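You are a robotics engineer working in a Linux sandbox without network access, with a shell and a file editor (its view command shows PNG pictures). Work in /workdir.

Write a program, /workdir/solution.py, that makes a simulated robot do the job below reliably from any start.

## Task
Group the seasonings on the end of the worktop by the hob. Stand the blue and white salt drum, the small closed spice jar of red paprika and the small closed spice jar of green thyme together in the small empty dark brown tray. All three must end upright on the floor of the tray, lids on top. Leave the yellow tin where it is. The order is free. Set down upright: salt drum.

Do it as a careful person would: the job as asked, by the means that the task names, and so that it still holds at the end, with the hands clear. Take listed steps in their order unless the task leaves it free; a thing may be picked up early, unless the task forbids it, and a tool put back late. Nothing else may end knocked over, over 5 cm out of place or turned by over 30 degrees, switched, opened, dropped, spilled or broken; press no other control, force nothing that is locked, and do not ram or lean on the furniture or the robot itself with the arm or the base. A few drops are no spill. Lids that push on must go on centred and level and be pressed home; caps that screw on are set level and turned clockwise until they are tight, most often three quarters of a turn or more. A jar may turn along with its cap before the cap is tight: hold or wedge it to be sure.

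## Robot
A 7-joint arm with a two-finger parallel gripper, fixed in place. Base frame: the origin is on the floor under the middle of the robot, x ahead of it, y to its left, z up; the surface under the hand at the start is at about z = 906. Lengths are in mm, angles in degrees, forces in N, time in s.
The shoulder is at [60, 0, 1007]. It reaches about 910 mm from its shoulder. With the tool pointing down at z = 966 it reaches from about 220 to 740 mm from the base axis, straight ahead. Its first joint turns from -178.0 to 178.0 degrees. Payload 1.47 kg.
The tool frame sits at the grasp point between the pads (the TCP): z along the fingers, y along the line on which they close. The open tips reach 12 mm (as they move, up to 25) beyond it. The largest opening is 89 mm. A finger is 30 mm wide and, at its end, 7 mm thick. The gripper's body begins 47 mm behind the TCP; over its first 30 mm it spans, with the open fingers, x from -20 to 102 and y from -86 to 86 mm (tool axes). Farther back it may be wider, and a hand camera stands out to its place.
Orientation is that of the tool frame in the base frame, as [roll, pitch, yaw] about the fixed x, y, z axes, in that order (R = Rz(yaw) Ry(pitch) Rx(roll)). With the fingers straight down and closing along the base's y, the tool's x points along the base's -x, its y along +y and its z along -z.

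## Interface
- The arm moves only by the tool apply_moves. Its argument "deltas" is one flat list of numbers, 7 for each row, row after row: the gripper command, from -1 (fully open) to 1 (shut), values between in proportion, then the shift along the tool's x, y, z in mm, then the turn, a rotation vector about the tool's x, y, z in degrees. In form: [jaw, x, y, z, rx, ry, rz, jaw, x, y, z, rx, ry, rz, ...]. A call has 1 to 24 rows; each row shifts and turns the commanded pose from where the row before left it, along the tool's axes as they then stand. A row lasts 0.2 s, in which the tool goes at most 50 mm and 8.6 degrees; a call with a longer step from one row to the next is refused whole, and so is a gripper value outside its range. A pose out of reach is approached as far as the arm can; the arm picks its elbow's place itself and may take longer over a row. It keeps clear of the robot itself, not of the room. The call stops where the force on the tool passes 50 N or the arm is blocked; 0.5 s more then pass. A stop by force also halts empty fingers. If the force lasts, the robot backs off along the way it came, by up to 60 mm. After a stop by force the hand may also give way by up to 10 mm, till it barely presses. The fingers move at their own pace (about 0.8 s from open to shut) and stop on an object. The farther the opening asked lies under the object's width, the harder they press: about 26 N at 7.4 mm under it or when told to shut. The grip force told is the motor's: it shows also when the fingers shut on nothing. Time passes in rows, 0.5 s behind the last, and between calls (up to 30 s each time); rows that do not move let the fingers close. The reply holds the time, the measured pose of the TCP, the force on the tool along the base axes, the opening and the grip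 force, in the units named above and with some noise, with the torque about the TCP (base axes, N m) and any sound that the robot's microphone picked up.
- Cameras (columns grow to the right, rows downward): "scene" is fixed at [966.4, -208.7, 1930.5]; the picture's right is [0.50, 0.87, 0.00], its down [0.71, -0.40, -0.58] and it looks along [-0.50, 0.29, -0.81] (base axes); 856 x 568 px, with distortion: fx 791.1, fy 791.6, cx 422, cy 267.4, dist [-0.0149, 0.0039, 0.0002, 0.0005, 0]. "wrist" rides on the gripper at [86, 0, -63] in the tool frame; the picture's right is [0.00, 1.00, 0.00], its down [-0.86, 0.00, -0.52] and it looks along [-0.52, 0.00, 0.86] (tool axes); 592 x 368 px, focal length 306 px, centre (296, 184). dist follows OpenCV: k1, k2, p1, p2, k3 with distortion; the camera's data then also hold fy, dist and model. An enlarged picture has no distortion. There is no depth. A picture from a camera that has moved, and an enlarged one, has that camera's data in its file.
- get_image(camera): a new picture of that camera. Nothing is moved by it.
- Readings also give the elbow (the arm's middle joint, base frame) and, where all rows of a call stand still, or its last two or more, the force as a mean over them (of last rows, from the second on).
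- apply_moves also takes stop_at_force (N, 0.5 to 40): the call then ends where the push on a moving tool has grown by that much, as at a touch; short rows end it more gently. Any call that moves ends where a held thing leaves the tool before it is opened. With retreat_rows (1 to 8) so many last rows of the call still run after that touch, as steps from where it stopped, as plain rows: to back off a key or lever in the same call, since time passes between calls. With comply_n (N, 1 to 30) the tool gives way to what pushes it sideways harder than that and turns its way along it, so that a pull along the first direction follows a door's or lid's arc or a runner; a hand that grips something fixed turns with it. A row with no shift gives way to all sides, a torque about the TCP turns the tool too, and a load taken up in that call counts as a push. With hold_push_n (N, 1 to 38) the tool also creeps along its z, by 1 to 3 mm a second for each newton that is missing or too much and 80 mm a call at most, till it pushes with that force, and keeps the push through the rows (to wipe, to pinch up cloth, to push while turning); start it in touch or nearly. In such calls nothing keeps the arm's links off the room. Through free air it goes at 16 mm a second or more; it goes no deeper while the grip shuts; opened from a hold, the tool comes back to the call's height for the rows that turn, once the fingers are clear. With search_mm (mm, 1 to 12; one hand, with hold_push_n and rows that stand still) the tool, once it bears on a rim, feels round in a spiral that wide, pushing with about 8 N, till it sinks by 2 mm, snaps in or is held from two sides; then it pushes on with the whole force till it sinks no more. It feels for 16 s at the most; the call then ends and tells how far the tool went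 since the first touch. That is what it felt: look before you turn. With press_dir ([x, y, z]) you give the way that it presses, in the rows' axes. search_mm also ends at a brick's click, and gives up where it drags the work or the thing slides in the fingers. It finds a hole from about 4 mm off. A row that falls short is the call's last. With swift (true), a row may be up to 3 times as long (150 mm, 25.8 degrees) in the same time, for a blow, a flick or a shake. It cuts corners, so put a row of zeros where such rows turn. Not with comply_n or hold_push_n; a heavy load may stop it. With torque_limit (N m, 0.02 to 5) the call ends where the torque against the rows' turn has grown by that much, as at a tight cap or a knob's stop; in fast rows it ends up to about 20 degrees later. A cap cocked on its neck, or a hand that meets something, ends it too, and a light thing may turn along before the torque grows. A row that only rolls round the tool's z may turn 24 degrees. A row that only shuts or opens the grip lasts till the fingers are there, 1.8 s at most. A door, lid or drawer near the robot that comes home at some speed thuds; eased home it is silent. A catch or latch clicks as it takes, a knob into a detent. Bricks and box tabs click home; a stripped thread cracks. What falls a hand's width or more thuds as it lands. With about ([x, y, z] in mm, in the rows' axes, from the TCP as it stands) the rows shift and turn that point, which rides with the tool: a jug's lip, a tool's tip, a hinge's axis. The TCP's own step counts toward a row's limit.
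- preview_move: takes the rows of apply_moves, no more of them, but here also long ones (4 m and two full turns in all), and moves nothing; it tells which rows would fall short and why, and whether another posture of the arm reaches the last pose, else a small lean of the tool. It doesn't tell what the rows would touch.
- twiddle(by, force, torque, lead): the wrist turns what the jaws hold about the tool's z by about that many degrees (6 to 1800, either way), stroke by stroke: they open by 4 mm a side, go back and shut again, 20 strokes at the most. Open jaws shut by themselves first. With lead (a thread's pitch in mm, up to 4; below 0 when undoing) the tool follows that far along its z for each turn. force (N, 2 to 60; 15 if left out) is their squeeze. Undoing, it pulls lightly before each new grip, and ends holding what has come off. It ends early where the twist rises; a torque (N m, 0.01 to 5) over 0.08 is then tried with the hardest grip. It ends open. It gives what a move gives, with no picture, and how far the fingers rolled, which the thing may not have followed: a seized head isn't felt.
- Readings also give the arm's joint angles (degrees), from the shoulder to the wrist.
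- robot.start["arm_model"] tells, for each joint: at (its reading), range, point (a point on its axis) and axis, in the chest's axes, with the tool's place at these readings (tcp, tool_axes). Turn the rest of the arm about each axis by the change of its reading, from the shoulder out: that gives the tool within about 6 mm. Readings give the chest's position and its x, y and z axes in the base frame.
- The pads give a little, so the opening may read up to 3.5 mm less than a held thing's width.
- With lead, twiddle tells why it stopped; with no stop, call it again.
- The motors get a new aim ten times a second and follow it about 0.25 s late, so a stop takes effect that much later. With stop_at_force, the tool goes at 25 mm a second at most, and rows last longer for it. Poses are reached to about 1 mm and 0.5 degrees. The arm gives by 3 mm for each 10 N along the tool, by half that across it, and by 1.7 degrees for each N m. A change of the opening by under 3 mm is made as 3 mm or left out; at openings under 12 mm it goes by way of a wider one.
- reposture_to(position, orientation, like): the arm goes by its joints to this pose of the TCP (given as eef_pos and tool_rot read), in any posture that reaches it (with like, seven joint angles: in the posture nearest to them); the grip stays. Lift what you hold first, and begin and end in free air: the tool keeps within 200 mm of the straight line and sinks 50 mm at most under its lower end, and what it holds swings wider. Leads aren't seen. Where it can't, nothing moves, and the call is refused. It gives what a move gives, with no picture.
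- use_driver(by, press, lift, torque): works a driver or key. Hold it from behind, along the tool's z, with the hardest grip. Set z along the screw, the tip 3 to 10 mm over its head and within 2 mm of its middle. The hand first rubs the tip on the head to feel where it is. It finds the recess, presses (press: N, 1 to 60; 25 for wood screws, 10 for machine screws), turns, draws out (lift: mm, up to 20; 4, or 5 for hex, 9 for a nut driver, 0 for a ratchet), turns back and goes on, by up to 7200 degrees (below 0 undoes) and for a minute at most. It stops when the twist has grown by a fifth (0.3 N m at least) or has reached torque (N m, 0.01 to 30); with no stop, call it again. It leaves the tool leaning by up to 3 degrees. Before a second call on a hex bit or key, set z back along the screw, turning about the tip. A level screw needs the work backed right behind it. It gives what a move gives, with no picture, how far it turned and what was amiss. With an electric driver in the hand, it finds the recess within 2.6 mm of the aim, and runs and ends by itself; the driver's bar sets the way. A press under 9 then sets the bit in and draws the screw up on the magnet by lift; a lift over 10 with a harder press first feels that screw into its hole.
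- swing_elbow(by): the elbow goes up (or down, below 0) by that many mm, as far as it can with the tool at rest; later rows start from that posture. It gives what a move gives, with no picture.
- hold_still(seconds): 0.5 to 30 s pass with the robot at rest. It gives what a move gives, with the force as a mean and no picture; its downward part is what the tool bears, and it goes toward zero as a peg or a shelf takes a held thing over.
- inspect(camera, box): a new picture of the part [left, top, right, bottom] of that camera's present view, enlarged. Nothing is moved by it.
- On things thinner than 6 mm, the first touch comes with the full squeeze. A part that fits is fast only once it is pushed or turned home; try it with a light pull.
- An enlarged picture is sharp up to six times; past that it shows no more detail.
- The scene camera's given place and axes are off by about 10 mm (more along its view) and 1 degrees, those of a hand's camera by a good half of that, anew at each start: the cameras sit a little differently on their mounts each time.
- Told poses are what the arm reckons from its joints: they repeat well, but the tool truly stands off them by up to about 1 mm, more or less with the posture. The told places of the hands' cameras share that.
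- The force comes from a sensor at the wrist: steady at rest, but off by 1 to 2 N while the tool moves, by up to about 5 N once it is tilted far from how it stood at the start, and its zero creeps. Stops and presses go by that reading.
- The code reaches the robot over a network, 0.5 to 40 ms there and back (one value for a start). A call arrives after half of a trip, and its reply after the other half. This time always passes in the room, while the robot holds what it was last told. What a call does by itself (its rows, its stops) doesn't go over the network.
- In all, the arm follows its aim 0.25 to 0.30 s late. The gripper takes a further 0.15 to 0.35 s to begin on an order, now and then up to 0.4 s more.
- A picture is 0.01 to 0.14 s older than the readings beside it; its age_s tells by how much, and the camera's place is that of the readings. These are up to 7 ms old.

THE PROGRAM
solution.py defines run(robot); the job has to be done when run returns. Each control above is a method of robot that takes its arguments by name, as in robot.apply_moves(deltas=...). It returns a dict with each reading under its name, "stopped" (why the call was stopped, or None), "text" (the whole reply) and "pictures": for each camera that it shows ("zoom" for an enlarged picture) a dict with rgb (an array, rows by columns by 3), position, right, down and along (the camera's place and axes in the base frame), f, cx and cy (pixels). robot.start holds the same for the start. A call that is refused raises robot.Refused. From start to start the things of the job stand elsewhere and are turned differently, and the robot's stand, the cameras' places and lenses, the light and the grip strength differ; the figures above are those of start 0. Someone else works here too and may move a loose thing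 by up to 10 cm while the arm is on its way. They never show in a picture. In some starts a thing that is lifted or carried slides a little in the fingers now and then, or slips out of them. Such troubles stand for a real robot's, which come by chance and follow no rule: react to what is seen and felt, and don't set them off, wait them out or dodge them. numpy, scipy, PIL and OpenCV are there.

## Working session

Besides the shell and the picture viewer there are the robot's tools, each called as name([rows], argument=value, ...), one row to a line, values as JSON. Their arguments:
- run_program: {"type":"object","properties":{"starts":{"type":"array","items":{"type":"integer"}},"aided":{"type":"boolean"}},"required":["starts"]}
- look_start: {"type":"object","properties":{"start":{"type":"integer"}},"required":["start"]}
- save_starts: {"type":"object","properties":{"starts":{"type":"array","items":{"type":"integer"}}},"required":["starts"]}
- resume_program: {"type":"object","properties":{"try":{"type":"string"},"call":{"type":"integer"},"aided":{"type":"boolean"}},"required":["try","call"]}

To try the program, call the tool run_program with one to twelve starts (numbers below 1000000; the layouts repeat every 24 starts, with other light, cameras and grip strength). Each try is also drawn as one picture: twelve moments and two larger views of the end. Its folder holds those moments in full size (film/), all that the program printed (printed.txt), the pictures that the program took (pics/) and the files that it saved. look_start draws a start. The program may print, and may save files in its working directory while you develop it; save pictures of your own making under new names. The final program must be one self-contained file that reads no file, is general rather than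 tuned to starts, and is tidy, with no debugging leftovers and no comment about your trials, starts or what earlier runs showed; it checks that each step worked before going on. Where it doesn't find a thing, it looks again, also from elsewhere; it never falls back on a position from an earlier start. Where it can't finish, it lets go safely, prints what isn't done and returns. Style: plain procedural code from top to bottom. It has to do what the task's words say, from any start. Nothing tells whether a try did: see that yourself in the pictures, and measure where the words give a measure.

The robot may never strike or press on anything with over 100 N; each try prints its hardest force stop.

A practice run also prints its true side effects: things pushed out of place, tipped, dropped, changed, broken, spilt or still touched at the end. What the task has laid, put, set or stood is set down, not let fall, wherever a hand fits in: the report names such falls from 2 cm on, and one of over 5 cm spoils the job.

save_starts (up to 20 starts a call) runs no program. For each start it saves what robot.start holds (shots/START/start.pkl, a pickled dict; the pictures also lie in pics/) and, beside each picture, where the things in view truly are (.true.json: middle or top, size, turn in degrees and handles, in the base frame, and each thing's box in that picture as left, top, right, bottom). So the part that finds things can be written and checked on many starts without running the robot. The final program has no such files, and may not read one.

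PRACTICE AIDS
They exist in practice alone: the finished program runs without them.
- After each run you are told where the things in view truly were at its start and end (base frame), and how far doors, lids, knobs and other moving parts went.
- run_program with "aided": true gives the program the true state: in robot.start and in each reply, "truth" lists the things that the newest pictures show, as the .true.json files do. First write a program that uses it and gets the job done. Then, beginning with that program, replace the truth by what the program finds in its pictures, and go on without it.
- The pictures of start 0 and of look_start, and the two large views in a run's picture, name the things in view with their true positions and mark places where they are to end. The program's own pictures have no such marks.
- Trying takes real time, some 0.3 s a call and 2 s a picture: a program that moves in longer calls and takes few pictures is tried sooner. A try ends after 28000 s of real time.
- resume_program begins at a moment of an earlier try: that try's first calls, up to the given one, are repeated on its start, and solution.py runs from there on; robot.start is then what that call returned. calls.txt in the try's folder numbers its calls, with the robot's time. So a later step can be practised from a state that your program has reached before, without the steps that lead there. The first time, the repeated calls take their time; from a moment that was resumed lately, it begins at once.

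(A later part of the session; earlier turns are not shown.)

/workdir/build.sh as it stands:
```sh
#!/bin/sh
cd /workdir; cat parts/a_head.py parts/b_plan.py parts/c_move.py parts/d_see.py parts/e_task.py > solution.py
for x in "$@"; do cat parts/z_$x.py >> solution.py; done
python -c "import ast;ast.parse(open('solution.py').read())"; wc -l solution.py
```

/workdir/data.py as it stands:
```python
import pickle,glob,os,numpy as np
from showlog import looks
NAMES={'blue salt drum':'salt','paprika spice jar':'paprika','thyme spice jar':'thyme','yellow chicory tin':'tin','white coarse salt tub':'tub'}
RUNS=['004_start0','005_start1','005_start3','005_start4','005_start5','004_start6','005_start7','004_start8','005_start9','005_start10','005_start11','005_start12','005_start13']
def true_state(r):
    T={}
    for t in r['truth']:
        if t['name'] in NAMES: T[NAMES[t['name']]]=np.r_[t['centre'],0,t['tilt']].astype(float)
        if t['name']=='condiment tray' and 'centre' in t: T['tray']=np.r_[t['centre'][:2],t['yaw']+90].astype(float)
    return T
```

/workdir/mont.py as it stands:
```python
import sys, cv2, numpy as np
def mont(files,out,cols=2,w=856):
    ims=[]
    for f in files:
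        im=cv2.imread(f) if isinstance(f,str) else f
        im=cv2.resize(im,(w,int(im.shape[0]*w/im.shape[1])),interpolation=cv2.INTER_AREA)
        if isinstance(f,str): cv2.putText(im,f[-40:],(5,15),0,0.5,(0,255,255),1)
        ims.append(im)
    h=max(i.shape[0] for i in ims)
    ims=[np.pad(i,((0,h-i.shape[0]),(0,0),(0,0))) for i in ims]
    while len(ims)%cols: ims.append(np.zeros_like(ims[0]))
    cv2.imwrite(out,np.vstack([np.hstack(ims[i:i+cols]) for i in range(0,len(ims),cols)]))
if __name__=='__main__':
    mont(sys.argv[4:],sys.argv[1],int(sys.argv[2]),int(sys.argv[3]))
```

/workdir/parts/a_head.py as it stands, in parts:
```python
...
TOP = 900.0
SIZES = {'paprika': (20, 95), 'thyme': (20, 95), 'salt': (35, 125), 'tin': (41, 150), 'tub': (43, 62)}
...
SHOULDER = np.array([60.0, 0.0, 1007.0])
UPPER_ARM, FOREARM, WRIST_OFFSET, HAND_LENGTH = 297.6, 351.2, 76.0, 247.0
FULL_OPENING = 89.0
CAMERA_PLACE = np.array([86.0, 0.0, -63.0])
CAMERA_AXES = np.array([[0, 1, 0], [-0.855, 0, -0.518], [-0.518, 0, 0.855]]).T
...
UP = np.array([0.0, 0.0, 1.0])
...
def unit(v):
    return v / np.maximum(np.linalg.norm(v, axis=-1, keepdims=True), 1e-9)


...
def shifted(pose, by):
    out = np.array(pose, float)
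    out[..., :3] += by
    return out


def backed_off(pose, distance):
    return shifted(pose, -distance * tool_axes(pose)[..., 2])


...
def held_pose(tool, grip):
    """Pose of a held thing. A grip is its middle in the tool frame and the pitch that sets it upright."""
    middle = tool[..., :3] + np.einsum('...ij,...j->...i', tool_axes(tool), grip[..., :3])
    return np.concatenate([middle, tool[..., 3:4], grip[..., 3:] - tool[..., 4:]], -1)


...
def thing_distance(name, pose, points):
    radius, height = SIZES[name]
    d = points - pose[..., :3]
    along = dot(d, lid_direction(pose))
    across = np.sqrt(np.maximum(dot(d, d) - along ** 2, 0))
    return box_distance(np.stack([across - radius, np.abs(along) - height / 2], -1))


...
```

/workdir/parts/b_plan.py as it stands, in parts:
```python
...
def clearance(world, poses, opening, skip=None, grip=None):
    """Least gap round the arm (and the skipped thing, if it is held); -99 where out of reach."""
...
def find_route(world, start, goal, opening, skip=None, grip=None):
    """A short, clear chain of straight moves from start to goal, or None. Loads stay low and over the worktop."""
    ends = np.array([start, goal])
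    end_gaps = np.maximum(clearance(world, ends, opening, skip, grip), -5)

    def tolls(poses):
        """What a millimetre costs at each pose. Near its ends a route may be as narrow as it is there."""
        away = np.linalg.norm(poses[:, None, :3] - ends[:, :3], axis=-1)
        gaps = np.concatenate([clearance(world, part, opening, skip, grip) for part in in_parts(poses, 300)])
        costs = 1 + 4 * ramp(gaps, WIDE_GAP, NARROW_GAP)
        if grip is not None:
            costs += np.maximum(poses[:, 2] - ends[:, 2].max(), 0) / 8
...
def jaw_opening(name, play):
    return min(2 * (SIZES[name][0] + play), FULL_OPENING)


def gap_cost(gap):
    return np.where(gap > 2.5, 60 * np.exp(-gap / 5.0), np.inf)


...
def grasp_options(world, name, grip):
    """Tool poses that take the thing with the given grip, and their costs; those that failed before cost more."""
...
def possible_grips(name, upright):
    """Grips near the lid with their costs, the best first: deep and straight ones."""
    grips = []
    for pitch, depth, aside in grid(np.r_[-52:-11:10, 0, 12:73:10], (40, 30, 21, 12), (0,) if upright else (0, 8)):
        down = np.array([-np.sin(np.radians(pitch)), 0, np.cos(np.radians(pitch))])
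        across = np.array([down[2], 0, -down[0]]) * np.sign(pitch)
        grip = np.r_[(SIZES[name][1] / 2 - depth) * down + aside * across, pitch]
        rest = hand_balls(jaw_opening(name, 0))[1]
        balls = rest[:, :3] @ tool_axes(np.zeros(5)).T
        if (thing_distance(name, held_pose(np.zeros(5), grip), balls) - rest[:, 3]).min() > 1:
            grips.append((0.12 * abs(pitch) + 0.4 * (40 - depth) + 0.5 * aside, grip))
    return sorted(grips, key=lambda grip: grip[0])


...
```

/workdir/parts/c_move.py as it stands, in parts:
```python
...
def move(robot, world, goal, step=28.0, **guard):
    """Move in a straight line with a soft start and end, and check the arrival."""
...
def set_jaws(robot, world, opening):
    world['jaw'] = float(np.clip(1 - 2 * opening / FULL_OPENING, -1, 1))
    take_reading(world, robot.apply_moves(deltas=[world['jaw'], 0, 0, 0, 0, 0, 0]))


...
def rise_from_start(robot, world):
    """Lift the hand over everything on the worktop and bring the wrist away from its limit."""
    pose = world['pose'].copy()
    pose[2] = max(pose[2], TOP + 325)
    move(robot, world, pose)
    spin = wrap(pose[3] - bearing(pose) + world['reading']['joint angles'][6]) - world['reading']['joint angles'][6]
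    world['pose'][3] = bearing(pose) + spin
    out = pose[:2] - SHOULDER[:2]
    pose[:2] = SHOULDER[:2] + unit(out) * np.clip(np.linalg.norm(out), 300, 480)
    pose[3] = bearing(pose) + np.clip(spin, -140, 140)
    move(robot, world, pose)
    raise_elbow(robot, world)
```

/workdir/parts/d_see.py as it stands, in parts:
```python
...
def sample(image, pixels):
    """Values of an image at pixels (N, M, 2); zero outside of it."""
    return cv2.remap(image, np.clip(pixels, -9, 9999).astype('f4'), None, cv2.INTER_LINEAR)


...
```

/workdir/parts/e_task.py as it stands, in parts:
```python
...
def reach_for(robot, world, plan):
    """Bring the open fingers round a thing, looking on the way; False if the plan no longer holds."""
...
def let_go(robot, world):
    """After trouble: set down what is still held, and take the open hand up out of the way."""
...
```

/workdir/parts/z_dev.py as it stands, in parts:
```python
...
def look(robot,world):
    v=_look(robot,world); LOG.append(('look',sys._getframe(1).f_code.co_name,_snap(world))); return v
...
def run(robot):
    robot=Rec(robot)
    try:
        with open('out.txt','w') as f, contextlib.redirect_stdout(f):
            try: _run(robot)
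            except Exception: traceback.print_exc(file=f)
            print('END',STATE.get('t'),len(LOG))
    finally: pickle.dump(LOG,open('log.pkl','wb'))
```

View /workdir/tmp/a.png

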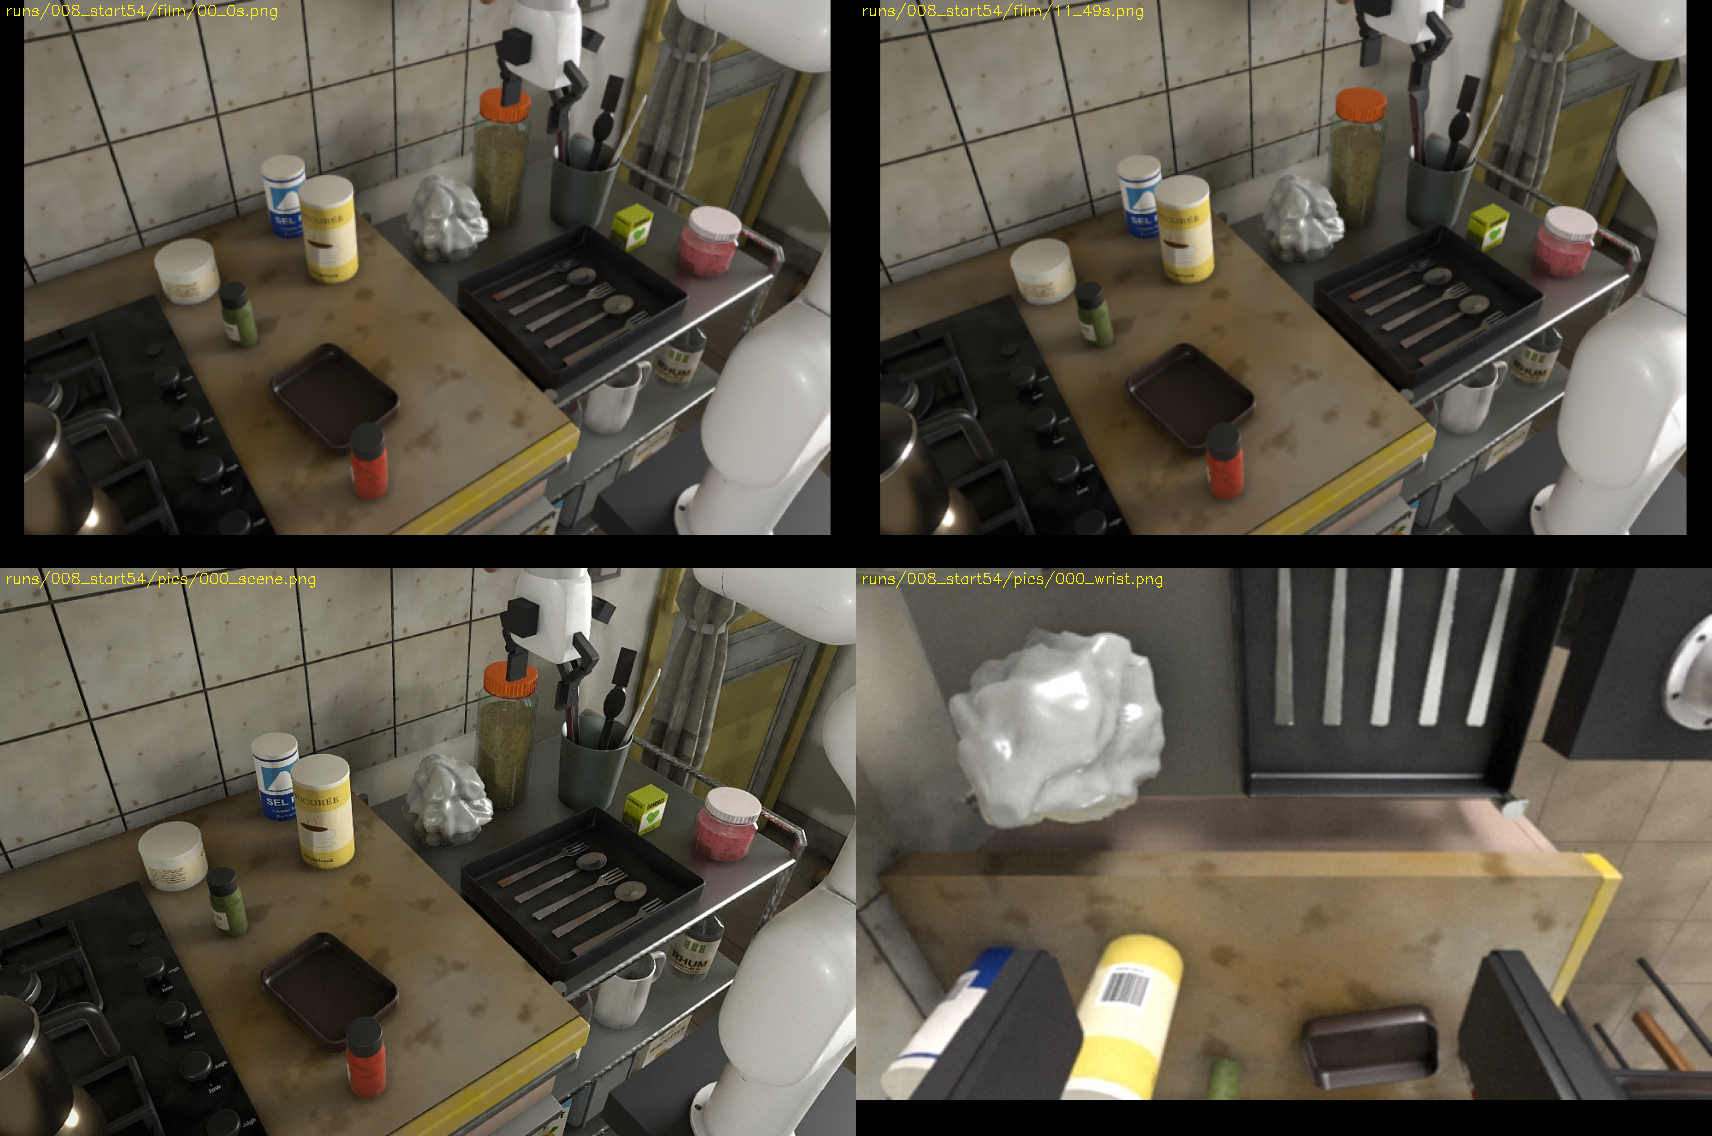

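```bash
cd /workdir && cp -r parts parts_v3 && python - <<'EOF'
import re
def sub(f,a,b):
    s=open(f).read(); assert s.count(a)==1,(f,a,s.count(a)); open(f,'w').write(s.replace(a,b))
sub('parts/b_plan.py',"end_gaps = np.maximum(clearance(world, ends, opening, skip, grip), -5)","end_gaps = np.maximum(clearance(world, ends, opening, skip, grip), [-45, -5])")
sub('parts/b_plan.py',"""        if (thing_distance(name, held_pose(np.zeros(5), grip), balls) - rest[:, 3]).min() > 1:
""","""        inward = depth * down[2] + SIZES[name][0] * abs(down[0])
        if inward < PALM_DEPTH and (thing_distance(name, held_pose(np.zeros(5), grip), balls) - rest[:, 3]).min() > 1:
""")
sub('parts/a_head.py',"FULL_OPENING = 89.0\n","FULL_OPENING, PALM_DEPTH = 89.0, 44.5\n")
sub('parts/c_move.py','''    """Lift the hand over everything on the worktop and bring the wrist away from its limit."""
    pose = world['pose'].copy()
    pose[2] = max(pose[2], TOP + 325)
    move(robot, world, pose)
''','''    """Lift the hand over everything on the worktop, draw it in and bring the wrist away from its limit."""
    pose = world['pose'].copy()
    pose[2] = max(pose[2], TOP + 285)
    move(robot, world, pose)
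''')
sub('parts/c_move.py','''    pose[:2] = SHOULDER[:2] + unit(out) * np.clip(np.linalg.norm(out), 300, 480)
''','''    pose[:3] = np.r_[SHOULDER[:2] + unit(out) * np.clip(np.linalg.norm(out), 300, 380), TOP + 325]
''')
EOF
cat > parts/z_slide.py <<'EOF'


def fill_tray(robot, world):
    import random
    for name in ('salt', 'thyme', 'paprika'):
        grips = [g for c, g in possible_grips(name, True)]
        for pitch in ((42, 32, 22, 12, 0, -22) if name == 'salt' else random.sample((42, 32, 22, 12, 0, -22), 2)):
            g = next((g for g in grips if g[3] == pitch), None)
            if g is None: continue
            poses, costs = grasp_options(world, name, g)
            for up in (20, 45):
                costs = costs + gap_cost(clearance(world, shifted(poses, up * UP), jaw_opening(name, 11), name))
            if np.isinf(costs.min()): continue
            plan = {'name': name, 'grip': g, 'grasp': poses[(costs + 3 * np.random.rand(len(costs))).argmin()]}
            try:
                if not reach_for(robot, world, plan): continue
                set_jaws(robot, world, 2 * SIZES[name][0] + 5)
                base = world['pose'].copy()
                middle = world['axes'].T @ (world['things'][name][:3] - world['pose'][:3])
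                for up in (0, 10, 19, 30, 42):
                    if up: move(robot, world, shifted(base, up * UP), 12.0, stop_at_force=6)
                    world.update(held=name, grip=np.r_[middle[0], 0, middle[2], g[3]], up=up)
                    look(robot, world)
                    world.update(held=None, grip=None)
                set_jaws(robot, world, jaw_opening(name, 11))
                move(robot, world, backed_off(world['pose'], 50), 12.0, stop_at_force=10)
            except Trouble as t:
                print('T', t); world.update(held=None, grip=None); let_go(robot, world)
    raise KeyboardInterrupt
EOF
sed -i 's/except Exception: traceback/except BaseException: traceback/' parts/z_dev.py
./build.sh dev slide; python - <<'EOF'
from dev import *
for n in ('salt','thyme'):
    print(n,[(int(g[3]),round(SIZES[n][1]/2-np.linalg.norm(g[:3]))) for c,g in possible_grips(n,True)])
EOF
```

```text
1423 solution.py
salt [(0, 40), (0, 30), (-12, 30), (12, 30), (-22, 30), (22, 30), (0, 21), (-32, 30), (32, 30), (-12, 21), (12, 21), (-22, 21), (22, 21), (0, 12), (-32, 21), (32, 21), (-42, 21), (-12, 12), (12, 12), (42, 21), (72, 30), (-52, 21), (-22, 12), (22, 12), (52, 21), (62, 21), (-32, 12), (32, 12), (-42, 12), (42, 12), (72, 21), (-52, 12), (52, 12), (62, 12), (72, 12)]
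thyme [(-12, 40), (12, 40), (0, 30), (-42, 40), (42, 40), (-12, 30), (12, 30), (-52, 40), (52, 40), (-22, 30), (22, 30), (62, 40), (0, 21), (-32, 30), (32, 30), (72, 40), (-42, 30), (42, 30), (-12, 21), (12, 21), (-52, 30), (-22, 21), (22, 21), (52, 30), (0, 12), (62, 30), (-32, 21), (32, 21), (-42, 21), (-12, 12), (12, 12), (42, 21), (72, 30), (-52, 21), (-22, 12), (22, 12), (52, 21), (62, 21), (-32, 12), (32, 12), (-42, 12), (42, 12), (72, 21), (-52, 12), (52, 12), (62, 12), (72, 12)]
```

run_program(starts=[54,72,74,77,80,83], aided=true)

```text
start 54: the program ran to its end; ended at 179 s after 122 calls; force stops 0; side effects: none; picture: runs/009_start54/film.png
truly, at the start (base frame, mm): blue salt drum middle [330.0, -738.0, 962.0], turned 174.0 degrees; condiment tray top [445.0, -357.0, 904.0], turned -168.0 degrees; paprika spice jar middle [466.0, -230.0, 947.0], turned 27.0 degrees; thyme spice jar middle [501.0, -528.0, 947.0], turned 96.0 degrees; lid middle [-70.0, -660.0, 1059.0], turned -180.0 degrees; black server middle [-171.0, -523.0, 956.0], turned 54.0 degrees; plum spatula middle [-151.0, -579.0, 957.0], turned -19.0 degrees; knotted bread bag middle [85.0, -630.0, 900.0], turned 180.0 degrees; tall pasta jar middle [-70.0, -660.0, 944.0], turned -180.0 degrees; quilted oven mitt middle [-70.0, -725.0, 1349.0], turned 180.0 degrees; table fork middle [0.0, -457.0, 826.0], turned -180.0 degrees; table spoon middle [-1.0, -414.0, 828.0], turned 180.0 degrees; black cutlery tray middle [0.0, -375.0, 842.0], turned 180.0 degrees; yellow chicory tin middle [320.0, -600.0, 975.0], turned 130.0 degrees; table fork middle [0.0, -371.0, 826.0], turned -180.0 degrees; white spatula middle [-231.0, -525.0, 957.0], turned 125.0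 degrees
truly, at the end (base frame, mm): blue salt drum middle [330.0, -738.0, 962.0], turned 174.0 degrees; paprika spice jar middle [466.0, -230.0, 947.0], turned 27.0 degrees; thyme spice jar middle [501.0, -528.0, 947.0], turned 96.0 degrees; condiment tray middle [445.0, -357.0, 912.0], turned -168.0 degrees; front right ring knob middle [615.0, -255.0, 922.0], turned to 0.0 degrees (shut 0.0, open 160.0); front left ring knob middle [615.0, -335.0, 922.0], turned to 0.0 degrees (shut 0.0, open 160.0); back right ring knob middle [615.0, -415.0, 922.0], turned to 0.0 degrees (shut 0.0, open 160.0); moka pot top middle [738.0, -305.0, 1068.0], turned 180.0 degrees; moka pot lid middle [760.0, -305.0, 1122.0], turned to -0.0 degrees (shut 0.0, open 100.0); candle drawer middle [395.0, -356.0, 779.0], slid to 0.0 (shut 0.0, open 384.0); moka pot boiler middle [760.0, -305.0, 980.0], turned 180.0 degrees; back left ring knob middle [615.0, -495.0, 922.0], turned to 0.0 degrees (shut 0.0, open 160.0); hob spark button middle [615.0, -572.0, 907.0], slid to -0.0 (shut 0.0, open 2.0)
truly, parts that move: front left ring knob turns from 0 (shut) to 160 (open) degrees: 0 at the start, 0 to 0 on the way, 0 at the end; front right ring knob turns from 0 (shut) to 160 (open) degrees: 0 at the start, 0 to 0 on the way, 0 at the end; back right ring knob turns from 0 (shut) to 160 (open) degrees: 0 at the start, 0 to 0 on the way, 0 at the end; moka pot lid turns from 0 (shut) to 100 (open) degrees: -0 at the start, -0 to -0 on the way, -0 at the end; candle drawer slides from 0 (shut) to 384 (open) mm: 0 at the start, 0 to 0 on the way, 0 at the end; back left ring knob turns from 0 (shut) to 160 (open) degrees: 0 at the start, 0 to 0 on the way, 0 at the end; hob spark button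 slides from 0 (shut) to 2 (open) mm: -0 at the start, -0 to -0 on the way, -0 at the end

start 72: the program ran to its end; ended at 289 s after 228 calls; force stops 0; side effects: none; picture: runs/009_start72/film.png
truly, at the start (base frame, mm): blue salt drum middle [612.0, 47.0, 962.0], turned 165.0 degrees; condiment tray top [476.0, 141.0, 904.0], turned -154.0 degrees; paprika spice jar middle [544.0, -37.0, 947.0], turned -45.0 degrees; thyme spice jar middle [631.0, 203.0, 947.0], turned -50.0 degrees; condiment tray middle [476.0, 141.0, 912.0], turned -154.0 degrees; front right ring knob middle [346.0, 226.0, 922.0], turned to 0.0 degrees (shut 0.0, open 160.0); front left ring knob middle [403.0, 283.0, 922.0], turned to 0.0 degrees (shut 0.0, open 160.0); moka pot lid middle [279.0, 364.0, 1122.0], turned to -0.0 degrees (shut 0.0, open 100.0); moka pot top middle [295.0, 348.0, 1068.0], turned -45.0 degrees; back right ring knob middle [460.0, 339.0, 922.0], turned to 0.0 degrees (shut 0.0, open 160.0); candle drawer middle [574.0, 142.0, 779.0], slid to 0.0 (shut 0.0, open 384.0); yellow chicory tin middle [767.0, 139.0, 975.0], turned -95.0 degrees
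truly, at the end (base frame, mm): blue salt drum middle [612.0, 47.0, 962.0], turned 165.0 degrees; condiment tray top [476.0, 141.0, 904.0], turned -154.0 degrees; paprika spice jar middle [544.0, -37.0, 947.0], turned -45.0 degrees; thyme spice jar middle [631.0, 203.0, 947.0], turned -50.0 degrees; condiment tray middle [476.0, 141.0, 912.0], turned -154.0 degrees; yellow chicory tin middle [767.0, 139.0, 975.0], turned -95.0 degrees; candle drawer middle [574.0, 142.0, 779.0], slid to 0.0 (shut 0.0, open 384.0); front right ring knob middle [346.0, 226.0, 922.0], turned to 0.0 degrees (shut 0.0, open 160.0); front left ring knob middle [403.0, 283.0, 922.0], turned to 0.0 degrees (shut 0.0, open 160.0); black cutlery tray middle [866.0, -124.0, 842.0], turned -45.0 degrees; back right ring knob middle [460.0, 339.0, 922.0], turned to 0.0 degrees (shut 0.0, open 160.0)
truly, parts that move: front right ring knob turns from 0 (shut) to 160 (open) degrees: 0 at the start, 0 to 0 on the way, 0 at the end; front left ring knob turns from 0 (shut) to 160 (open) degrees: 0 at the start, 0 to 0 on the way, 0 at the end; moka pot lid turns from 0 (shut) to 100 (open) degrees: -0 at the start, -0 to -0 on the way, -0 at the end; back right ring knob turns from 0 (shut) to 160 (open) degrees: 0 at the start, 0 to 0 on the way, 0 at the end; candle drawer slides from 0 (shut) to 384 (open) mm: 0 at the start, 0 to 0 on the way, 0 at the end; back left ring knob turns from 0 (shut) to 160 (open) degrees: 0 at the start, 0 to 0 on the way, 0 at the end; hob spark button slides from 0 (shut) to 2 (open) mm: -0 at the start, -0 to -0 on the way, -0 at the end

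start 74: the program ran to its end; ended at 1494 s after 1180 calls; force stops 0; side effects: none; picture: runs/009_start74/film.png
truly, at the start (base frame, mm): blue salt drum middle [699.0, 262.0, 962.0], turned 53.0 degrees; condiment tray top [515.0, 36.0, 904.0], turned -174.0 degrees; paprika spice jar middle [681.0, 76.0, 947.0], turned -45.0 degrees; thyme spice jar middle [436.0, 189.0, 947.0], turned -46.0 degrees; moka pot lid middle [279.0, 364.0, 1122.0], turned to -0.0 degrees (shut 0.0, open 100.0); moka pot top middle [295.0, 348.0, 1068.0], turned -45.0 degrees; front right ring knob middle [346.0, 226.0, 922.0], turned to 0.0 degrees (shut 0.0, open 160.0); front left ring knob middle [403.0, 283.0, 922.0], turned to 0.0 degrees (shut 0.0, open 160.0); moka pot boiler middle [279.0, 364.0, 980.0], turned -45.0 degrees; back right ring knob middle [460.0, 340.0, 922.0], turned to 0.0 degrees (shut 0.0, open 160.0); condiment tray middle [515.0, 36.0, 912.0], turned -174.0 degrees; back left ring knob middle [516.0, 396.0, 922.0], turned to 0.0 degrees (shut 0.0, open 160.0)
truly, at the end (base frame, mm): blue salt drum middle [699.0, 262.0, 962.0], turned 53.0 degrees; condiment tray top [515.0, 36.0, 904.0], turned -174.0 degrees; paprika spice jar middle [681.0, 76.0, 947.0], turned -45.0 degrees; thyme spice jar middle [436.0, 189.0, 947.0], turned -46.0 degrees; yellow chicory tin middle [758.0, 147.0, 975.0], turned -95.0 degrees; white coarse salt tub middle [711.0, 463.0, 931.0], turned 55.0 degrees; back left ring knob middle [516.0, 396.0, 922.0], turned to 0.0 degrees (shut 0.0, open 160.0); hob spark button middle [571.0, 451.0, 907.0], slid to -0.0 (shut 0.0, open 2.0); back right ring knob middle [460.0, 340.0, 922.0],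 turned to 0.0 degrees (shut 0.0, open 160.0); front left ring knob middle [403.0, 283.0, 922.0], turned to 0.0 degrees (shut 0.0, open 160.0); condiment tray middle [515.0, 36.0, 912.0], turned -174.0 degrees; front right ring knob middle [346.0, 226.0, 922.0], turned to 0.0 degrees (shut 0.0, open 160.0); moka pot top middle [295.0, 348.0, 1068.0], turned -45.0 degrees; moka pot boiler middle [279.0, 364.0, 980.0], turned -45.0 degrees
truly, parts that move: moka pot lid turns from 0 (shut) to 100 (open) degrees: -0 at the start, -0 to -0 on the way, -0 at the end; front right ring knob turns from 0 (shut) to 160 (open) degrees: 0 at the start, 0 to 0 on the way, 0 at the end; front left ring knob turns from 0 (shut) to 160 (open) degrees: 0 at the start, 0 to 0 on the way, 0 at the end; back right ring knob turns from 0 (shut) to 160 (open) degrees: 0 at the start, 0 to 0 on the way, 0 at the end; back left ring knob turns from 0 (shut) to 160 (open) degrees: 0 at the start, 0 to 0 on the way, 0 at the end; hob spark button slides from 0 (shut) to 2 (open) mm: -0 at the start, -0 to -0 on the way, -0 at the end

start 77: the program ran to its end; ended at 257 s after 204 calls; force stops 0; side effects: none; picture: runs/009_start77/film.png
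truly, at the start (base frame, mm): blue salt drum middle [581.0, 157.0, 962.0], turned -155.0 degrees; condiment tray top [455.0, 93.0, 904.0], turned 48.0 degrees; paprika spice jar middle [544.0, -7.0, 947.0], turned -135.0 degrees; thyme spice jar middle [603.0, 450.0, 947.0], turned 45.0 degrees; moka pot top middle [260.0, 384.0, 1068.0], turned -45.0 degrees; front right ring knob middle [311.0, 262.0, 922.0], turned to 0.0 degrees (shut 0.0, open 160.0); front left ring knob middle [368.0, 318.0, 922.0], turned to 0.0 degrees (shut 0.0, open 160.0); condiment tray middle [455.0, 93.0, 912.0], turned 48.0 degrees; back right ring knob middle [424.0, 375.0, 922.0], turned to 0.0 degrees (shut 0.0, open 160.0); moka pot boiler middle [244.0, 400.0, 980.0], turned -45.0 degrees; back left ring knob middle [481.0, 431.0, 922.0], turned to 0.0 degrees (shut 0.0, open 160.0); yellow chicory tin middle [728.0, 177.0, 975.0], turned -95.0 degrees; hob spark button middle [535.0, 486.0, 907.0], slid to -0.0 (shut 0.0, open 2.0)
truly, at the end (base frame, mm): blue salt drum middle [581.0, 157.0, 962.0], turned -155.0 degrees; condiment tray top [455.0, 93.0, 904.0], turned 48.0 degrees; paprika spice jar middle [544.0, -7.0, 947.0], turned -135.0 degrees; thyme spice jar middle [603.0, 450.0, 947.0], turned 45.0 degrees; condiment tray middle [455.0, 93.0, 912.0], turned 48.0 degrees; yellow chicory tin middle [728.0, 177.0, 975.0], turned -95.0 degrees; front left ring knob middle [368.0, 318.0, 922.0], turned to 0.0 degrees (shut 0.0, open 160.0); table fork middle [767.0, -152.0, 826.0], turned -45.0 degrees; black cutlery tray middle [831.0, -88.0, 842.0], turned -45.0 degrees; back right ring knob middle [424.0, 375.0, 922.0], turned to 0.0 degrees (shut 0.0, open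 160.0); table fork middle [828.0, -91.0, 826.0], turned -45.0 degrees; table spoon middle [798.0, -122.0, 828.0], turned -45.0 degrees; table spoon middle [859.0, -61.0, 828.0], turned -45.0 degrees; table fork middle [889.0, -30.0, 826.0], turned -45.0 degrees; back left ring knob middle [481.0, 431.0, 922.0], turned to 0.0 degrees (shut 0.0, open 160.0)
truly, parts that move: front right ring knob turns from 0 (shut) to 160 (open) degrees: 0 at the start, 0 to 0 on the way, 0 at the end; front left ring knob turns from 0 (shut) to 160 (open) degrees: 0 at the start, 0 to 0 on the way, 0 at the end; back right ring knob turns from 0 (shut) to 160 (open) degrees: 0 at the start, 0 to 0 on the way, 0 at the end; back left ring knob turns from 0 (shut) to 160 (open) degrees: 0 at the start, 0 to 0 on the way, 0 at the end; hob spark button slides from 0 (shut) to 2 (open) mm: -0 at the start, -0 to -0 on the way, -0 at the end; candle drawer slides from 0 (shut) to 384 (open) mm: 0 at the start, 0 to 0 on the way, 0 at the end

start 80: the program ran to its end; ended at 303 s after 228 calls; force stops 0; side effects: none; picture: runs/009_start80/film.png
truly, at the start (base frame, mm): blue salt drum middle [645.0, 120.0, 962.0], turned 63.0 degrees; condiment tray top [423.0, 183.0, 904.0], turned -45.0 degrees; paprika spice jar middle [474.0, 86.0, 947.0], turned 135.0 degrees; thyme spice jar middle [522.0, 338.0, 947.0], turned -135.0 degrees; moka pot lid middle [279.0, 435.0, 1122.0], turned to -0.0 degrees (shut 0.0, open 100.0); moka pot top middle [295.0, 419.0, 1068.0], turned -45.0 degrees; front right ring knob middle [346.0, 297.0, 922.0], turned to 0.0 degrees (shut 0.0, open 160.0); condiment tray middle [423.0, 183.0, 912.0], turned -45.0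 degrees; front left ring knob middle [403.0, 354.0, 922.0], turned to 0.0 degrees (shut 0.0, open 160.0); moka pot boiler middle [279.0, 435.0, 980.0], turned -45.0 degrees; back right ring knob middle [460.0, 410.0, 922.0], turned to 0.0 degrees (shut 0.0, open 160.0); back left ring knob middle [516.0, 467.0, 922.0], turned to 0.0 degrees (shut 0.0, open 160.0); yellow chicory tin middle [699.0, 232.0, 975.0], turned -95.0 degrees
truly, at the end (base frame, mm): blue salt drum middle [645.0, 120.0, 962.0], turned 63.0 degrees; paprika spice jar middle [474.0, 86.0, 947.0], turned 135.0 degrees; thyme spice jar middle [522.0, 338.0, 947.0], turned -135.0 degrees; condiment tray middle [423.0, 183.0, 912.0], turned -45.0 degrees; yellow chicory tin middle [699.0, 232.0, 975.0], turned -95.0 degrees; candle drawer middle [574.0, 213.0, 779.0], slid to 0.0 (shut 0.0, open 384.0); back right ring knob middle [460.0, 410.0, 922.0], turned to 0.0 degrees (shut 0.0, open 160.0); moka pot top middle [295.0, 419.0, 1068.0], turned -45.0 degrees; moka pot lid middle [279.0, 435.0, 1122.0], turned to -0.0 degrees (shut 0.0, open 100.0); moka pot boiler middle [279.0, 435.0, 980.0], turned -45.0 degrees; back left ring knob middle [516.0, 467.0, 922.0], turned to 0.0 degrees (shut 0.0, open 160.0)
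truly, parts that move: moka pot lid turns from 0 (shut) to 100 (open) degrees: -0 at the start, -0 to -0 on the way, -0 at the end; front right ring knob turns from 0 (shut) to 160 (open) degrees: 0 at the start, 0 to 0 on the way, 0 at the end; front left ring knob turns from 0 (shut) to 160 (open) degrees: 0 at the start, 0 to 0 on the way, 0 at the end; back right ring knob turns from 0 (shut) to 160 (open) degrees: 0 at the start, 0 to 0 on the way, 0 at the end; back left ring knob turns from 0 (shut) to 160 (open) degrees: 0 at the start, 0 to 0 on the way, 0 at the end; hob spark button slides from 0 (shut) to 2 (open) mm: -0 at the start, -0 to -0 on the way, -0 at the end; candle drawer slides from 0 (shut) to 384 (open) mm: 0 at the start, 0 to 0 on the way, 0 at the end

start 83: the program ran to its end; ended at 325 s after 229 calls; force stops 0; side effects: none; picture: runs/009_start83/film.png
truly, at the start (base frame, mm): blue salt drum middle [665.0, 146.0, 962.0], turned -25.0 degrees; condiment tray top [479.0, 242.0, 904.0], turned 134.0 degrees; paprika spice jar middle [498.0, 61.0, 947.0], turned 151.0 degrees; thyme spice jar middle [576.0, 201.0, 947.0], turned 50.0 degrees
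truly, at the end (base frame, mm): blue salt drum middle [665.0, 146.0, 962.0], turned -25.0 degrees; condiment tray top [479.0, 242.0, 904.0], turned 134.0 degrees; paprika spice jar middle [498.0, 61.0, 947.0], turned 151.0 degrees; thyme spice jar middle [576.0, 201.0, 947.0], turned 50.0 degrees; condiment tray middle [479.0, 242.0, 912.0], turned 134.0 degrees; front right ring knob middle [346.0, 297.0, 922.0], turned to 0.0 degrees (shut 0.0, open 160.0); yellow chicory tin middle [766.0, 209.0, 975.0], turned -95.0 degrees; front left ring knob middle [403.0, 354.0, 922.0], turned to 0.0 degrees (shut 0.0, open 160.0); back right ring knob middle [460.0, 410.0, 922.0], turned to 0.0 degrees (shut 0.0, open 160.0); table fork middle [803.0, -117.0, 826.0], turned -45.0 degrees; black cutlery tray middle [866.0, -53.0, 842.0], turned -45.0 degrees; table spoon middle [834.0, -87.0, 828.0], turned -45.0 degrees; table fork middle [863.0, -56.0, 826.0], turned -45.0 degrees; moka pot top middle [295.0, 419.0, 1068.0], turned -45.0 degrees
truly, parts that move: front right ring knob turns from 0 (shut) to 160 (open) degrees: 0 at the start, 0 to 0 on the way, 0 at the end; moka pot lid turns from 0 (shut) to 100 (open) degrees: -0 at the start, -0 to -0 on the way, -0 at the end; front left ring knob turns from 0 (shut) to 160 (open) degrees: 0 at the start, 0 to 0 on the way, 0 at the end; back right ring knob turns from 0 (shut) to 160 (open) degrees: 0 at the start, 0 to 0 on the way, 0 at the end; back left ring knob turns from 0 (shut) to 160 (open) degrees: 0 at the start, 0 to 0 on the way, 0 at the end; hob spark button slides from 0 (shut) to 2 (open) mm: -0 at the start, -0 to -0 on the way, -0 at the end
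```

```bash
cd /workdir && for s in 54 72 74 77 80 83; do echo "=== $s"; grep -v "  review [0-9]*  " runs/009_start$s/out.txt | grep -v '^  *File\|^    [a-z_^]' | cut -c1-200 | head -24; done
```

```text
=== 54
worktop 2 [ 205. -146.  900.  269.    0.] 8.0
worktop 4 [ 207. -148.  900.  270.    0.] 11.8
worktop 4 [ 207. -148.  900.  270.    0.] 11.9
survey 32.6 look 4 missing [] sal[-0.2,-1.6] tin[-0.6,-1.3] pap[-0.1,-0.6] thy[0.4,-1.4] tra[0.7,-1.7,0.1] mount [ 3.  -1.1  9.3  0.   0.1 -0.1]
Traceback (most recent call last):
KeyboardInterrupt
END 179.0 168
=== 72
worktop 2 [ 562. -134.  900.   45.    0.] 13.1
worktop 4 [ 559. -131.  900.   45.    0.] 9.8
worktop 4 [ 559. -131.  900.   45.    0.] 9.9
survey 27.3 look 4 missing [] sal[0.6,-0.9] tin[-0.1,-0.9] tub[-0.3,0.0] pap[0.6,-0.3] thy[0.4,-0.3] tra[0.6,-0.0,0.5] mount [-2.3  1.8 -4.3 -0.5  0.2 -0.4]
Traceback (most recent call last):
KeyboardInterrupt
END 289.1 314
=== 74
worktop 2 [ 547. -129.  900.   43.    0.] 13.4
worktop 4 [ 553. -130.  900.   44.    0.] 11.5
worktop 4 [ 553. -130.  900.   44.    0.] 11.4
survey 34.8 look 4 missing [] sal[1.3,0.1] tin[1.2,0.1] tub[0.1,-0.5] pap[1.7,-0.7] thy[1.3,-1.0] tra[3.4,0.8,0.6] mount [ 2.2 -1.8  2.   0.4  0.3 -0.2]
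Letting go and looking again: row 1 steps farther than a row can; nothing moved.
survey 166.2 look 40 missing [] tin[1.1,0.1] tub[0.1,-0.2] sal[1.2,0.4] pap[1.8,-0.8] thy[1.3,-0.8] tra[1.8,0.5,0.9] mount [ 2.2 -1.8  2.   0.4  0.3 -0.2]
Letting go and looking again: row 1 steps farther than a row can; nothing moved.
survey 289.6 look 76 missing [] tin[0.9,0.2] tub[0.1,-0.3] sal[1.0,0.3] pap[1.9,-0.7] thy[1.2,-0.9] tra[1.1,0.5,0.8] mount [ 2.2 -1.8  2.   0.4  0.3 -0.2]
Letting go and looking again: row 1 steps farther than a row can; nothing moved.
survey 412.9 look 112 missing [] tin[1.1,0.1] tub[0.2,-0.4] sal[1.3,0.2] pap[1.8,-0.9] thy[1.4,-0.9] tra[1.4,0.3,0.8] mount [ 2.2 -1.8  2.   0.4  0.3 -0.2]
Letting go and looking again: row 1 steps farther than a row can; nothing moved.
survey 538.4 look 148 missing [] tin[1.0,0.2] tub[0.2,-0.1] sal[1.2,0.3] pap[2.0,-0.8] thy[1.1,-0.9] tra[2.5,0.5,1.2] mount [ 2.2 -1.8  2.   0.4  0.3 -0.2]
Letting go and looking again: row 1 steps farther than a row can; nothing moved.
survey 662.9 look 184 missing [] tin[0.9,0.1] tub[-0.1,-0.4] sal[1.0,0.3] pap[1.6,-0.8] thy[1.2,-0.8] tra[0.9,0.4,0.8] mount [ 2.2 -1.8  2.   0.4  0.3 -0.2]
Letting go and looking again: row 1 steps farther than a row can; nothing moved.
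survey 789.5 look 220 missing [] tin[0.7,0.2] tub[-0.1,-0.5] sal[0.9,0.2] pap[1.7,-0.8] thy[1.1,-0.9] tra[2.5,0.6,0.8] mount [ 2.2 -1.8  2.   0.4  0.3 -0.2]
Letting go and looking again: row 1 steps farther than a row can; nothing moved.
survey 920.5 look 256 missing [] tin[1.0,0.2] tub[0.1,-0.6] sal[1.1,0.3] pap[1.9,-0.7] thy[1.1,-0.9] tra[2.9,0.5,0.9] mount [ 2.2 -1.8  2.   0.4  0.3 -0.2]
Letting go and looking again: row 1 steps farther than a row can; nothing moved.
survey 1040.7 look 292 missing [] tin[0.9,0.3] tub[0.3,-0.2] sal[1.1,0.4] pap[1.9,-0.7] thy[1.2,-0.8] tra[1.4,0.4,0.7] mount [ 2.2 -1.8  2.   0.4  0.3 -0.2]
Letting go and looking again: row 1 steps farther than a row can; nothing moved.
survey 1162.7 look 328 missing [] tin[1.1,0.3] tub[0.2,-0.3] sal[1.3,0.4] pap[2.0,-0.8] thy[1.3,-0.8] tra[1.6,0.5,1.1] mount [ 2.2 -1.8  2.   0.4  0.3 -0.2]
Letting go and looking again: row 1 steps farther than a row can; nothing moved.
survey 1283.8 look 364 missing [] tin[1.0,0.2] tub[0.0,-0.4] sal[1.1,0.4] pap[1.8,-0.7] thy[1.2,-0.8] tra[2.7,0.6,0.9] mount [ 2.2 -1.8  2.   0.4  0.3 -0.2]
=== 77
worktop 2 [ 536. -111.  900.   46.    0.] 17.7
worktop 4 [527. -99. 900.  45.   0.] 10.3
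worktop 4 [527. -99. 900.  45.   0.] 10.4
survey 26.3 look 4 missing [] sal[-1.9,-1.6] tin[-2.4,-2.3] tub[-1.3,-3.4] pap[-1.8,-1.3] thy[-1.1,-1.3] tra[-2.8,-0.6,-0.2] mount [ 2.2 -2.5 -6.9  0.4  0.5  0.3]
Traceback (most recent call last):
KeyboardInterrupt
END 256.9 282
=== 80
worktop 2 [562. -64. 900.  45.   0.] 16.1
worktop 4 [555. -71. 900.  45.   0.] 8.8
worktop 4 [555. -71. 900.  45.   0.] 8.8
survey 33.9 look 4 missing [] sal[-0.3,0.2] tin[-0.6,-0.1] tub[-0.8,-0.0] pap[-0.2,0.2] thy[-0.7,0.0] tra[-0.1,0.4,-0.2] mount [-3.4  2.3  3.8  0.1 -0.6  0.1]
Traceback (most recent call last):
KeyboardInterrupt
END 303.5 314
=== 83
worktop 2 [561. -59. 900.  44.   0.] 6.3
worktop 4 [555. -64. 900.  45.   0.] 11.8
worktop 4 [555. -64. 900.  45.   0.] 11.8
survey 27.5 look 4 missing [] sal[0.8,0.9] tin[2.1,1.6] tub[1.2,2.1] pap[0.6,1.2] thy[0.6,1.3] tra[0.6,2.2,0.5] mount [4.1 1.5 7.5 0.8 0.1 0.2]
Traceback (most recent call last):
KeyboardInterrupt
END 324.7 315
```

```bash
cd /workdir && cat > t22.py <<'EOF'
from dev import *
L=pickle.load(open('runs/009_start74/log.pkl','rb'))
c=-1
for n,k,r in L[:175]:
    if n=='look': c+=1
    if 33<=c<=37:
        if n=='look': print('look',c,k,r['pose'].round(1),r['held'])
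        elif 'eef_pos' in r and n!='get_image': print(n,len(k.get('deltas',[]))//7,r['eef_pos'],r['tool_rot'],r['joint angles'],r['stopped'])
EOF
python t22.py; grep -n -i "refus" runs/009_start74/calls.txt | head -3
```

```text
look 33 fill_tray [ 699.8  263.1 1004.8    0.    11.7] salt
apply_moves 3 [700.1, 261.6, 1014.7] [-179.9, -11.7, 0.0] [30.4, 38.3, -11.6, 59.0, 3.0, 72.3, 21.3] None
look 34 fill_tray [ 700.1  261.6 1014.7    0.    11.7] salt
apply_moves 3 [699.9, 264.0, 1024.7] [-179.9, -11.7, 0.0] [30.3, 38.9, -11.5, 56.2, 3.0, 74.5, 21.4] None
look 35 fill_tray [ 699.9  264.  1024.7    0.    11.7] salt
apply_moves 4 [700.1, 262.6, 1037.2] [179.7, -12.1, 0.1] [30.2, 39.1, -11.7, 54.0, 2.7, 76.3, 21.4] None
look 36 fill_tray [ 700.1  262.6 1037.2    0.    12.1] salt
apply_moves 1 [700.0, 262.6, 1037.2] [179.7, -12.1, 0.1] [30.2, 39.1, -11.7, 54.0, 2.7, 76.3, 21.4] None
apply_moves 7 [689.9, 262.3, 1085.9] [-179.9, -12.4, 0.0] [29.6, 39.5, -11.4, 45.2, 2.8, 84.2, 21.5] None
apply_moves 1 [689.8, 262.3, 1086.0] [-179.9, -12.4, 0.0] [29.6, 39.5, -11.4, 45.2, 2.8, 84.2, 21.5] None
apply_moves 19 [688.7, 261.8, 1086.3] [-179.8, -8.6, 17.8] [24.4, 51.8, -7.5, 21.8, 5.8, 98.0, 3.7] None
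hold_still 0 [688.6, 261.9, 1085.9] [-179.8, -8.5, 18.0] [24.4, 51.8, -7.5, 21.8, 5.8, 98.0, 3.4] None
apply_moves 3 [688.6, 261.9, 1086.0] [-179.8, -8.6, 18.0] [24.2, 52.8, -7.4, 19.9, 5.8, 98.8, 3.5] None
apply_moves 1 [688.5, 261.9, 1085.9] [-179.8, -8.6, 18.0] [24.2, 52.8, -7.4, 19.9, 5.8, 98.8, 3.5] None
apply_moves 9 [688.6, 262.2, 1085.4] [179.5, -24.3, -7.6] [37.1, 26.6, -14.5, 70.5, -7.7, 63.4, 35.1] None
apply_moves 9 [530.4, 233.0, 1219.5] [-179.4, -40.1, -34.0] [55.7, 0.0, -12.9, 86.7, -39.0, 83.6, 77.7] None
look 37 survey [ 530.4  233.  1219.5  -33.6   40.1] None
apply_moves 22 [518.9, -7.0, 1220.5] [179.9, -0.2, -120.8] [27.8, 6.0, -32.0, 67.9, 3.2, 107.2, 117.6] None
```

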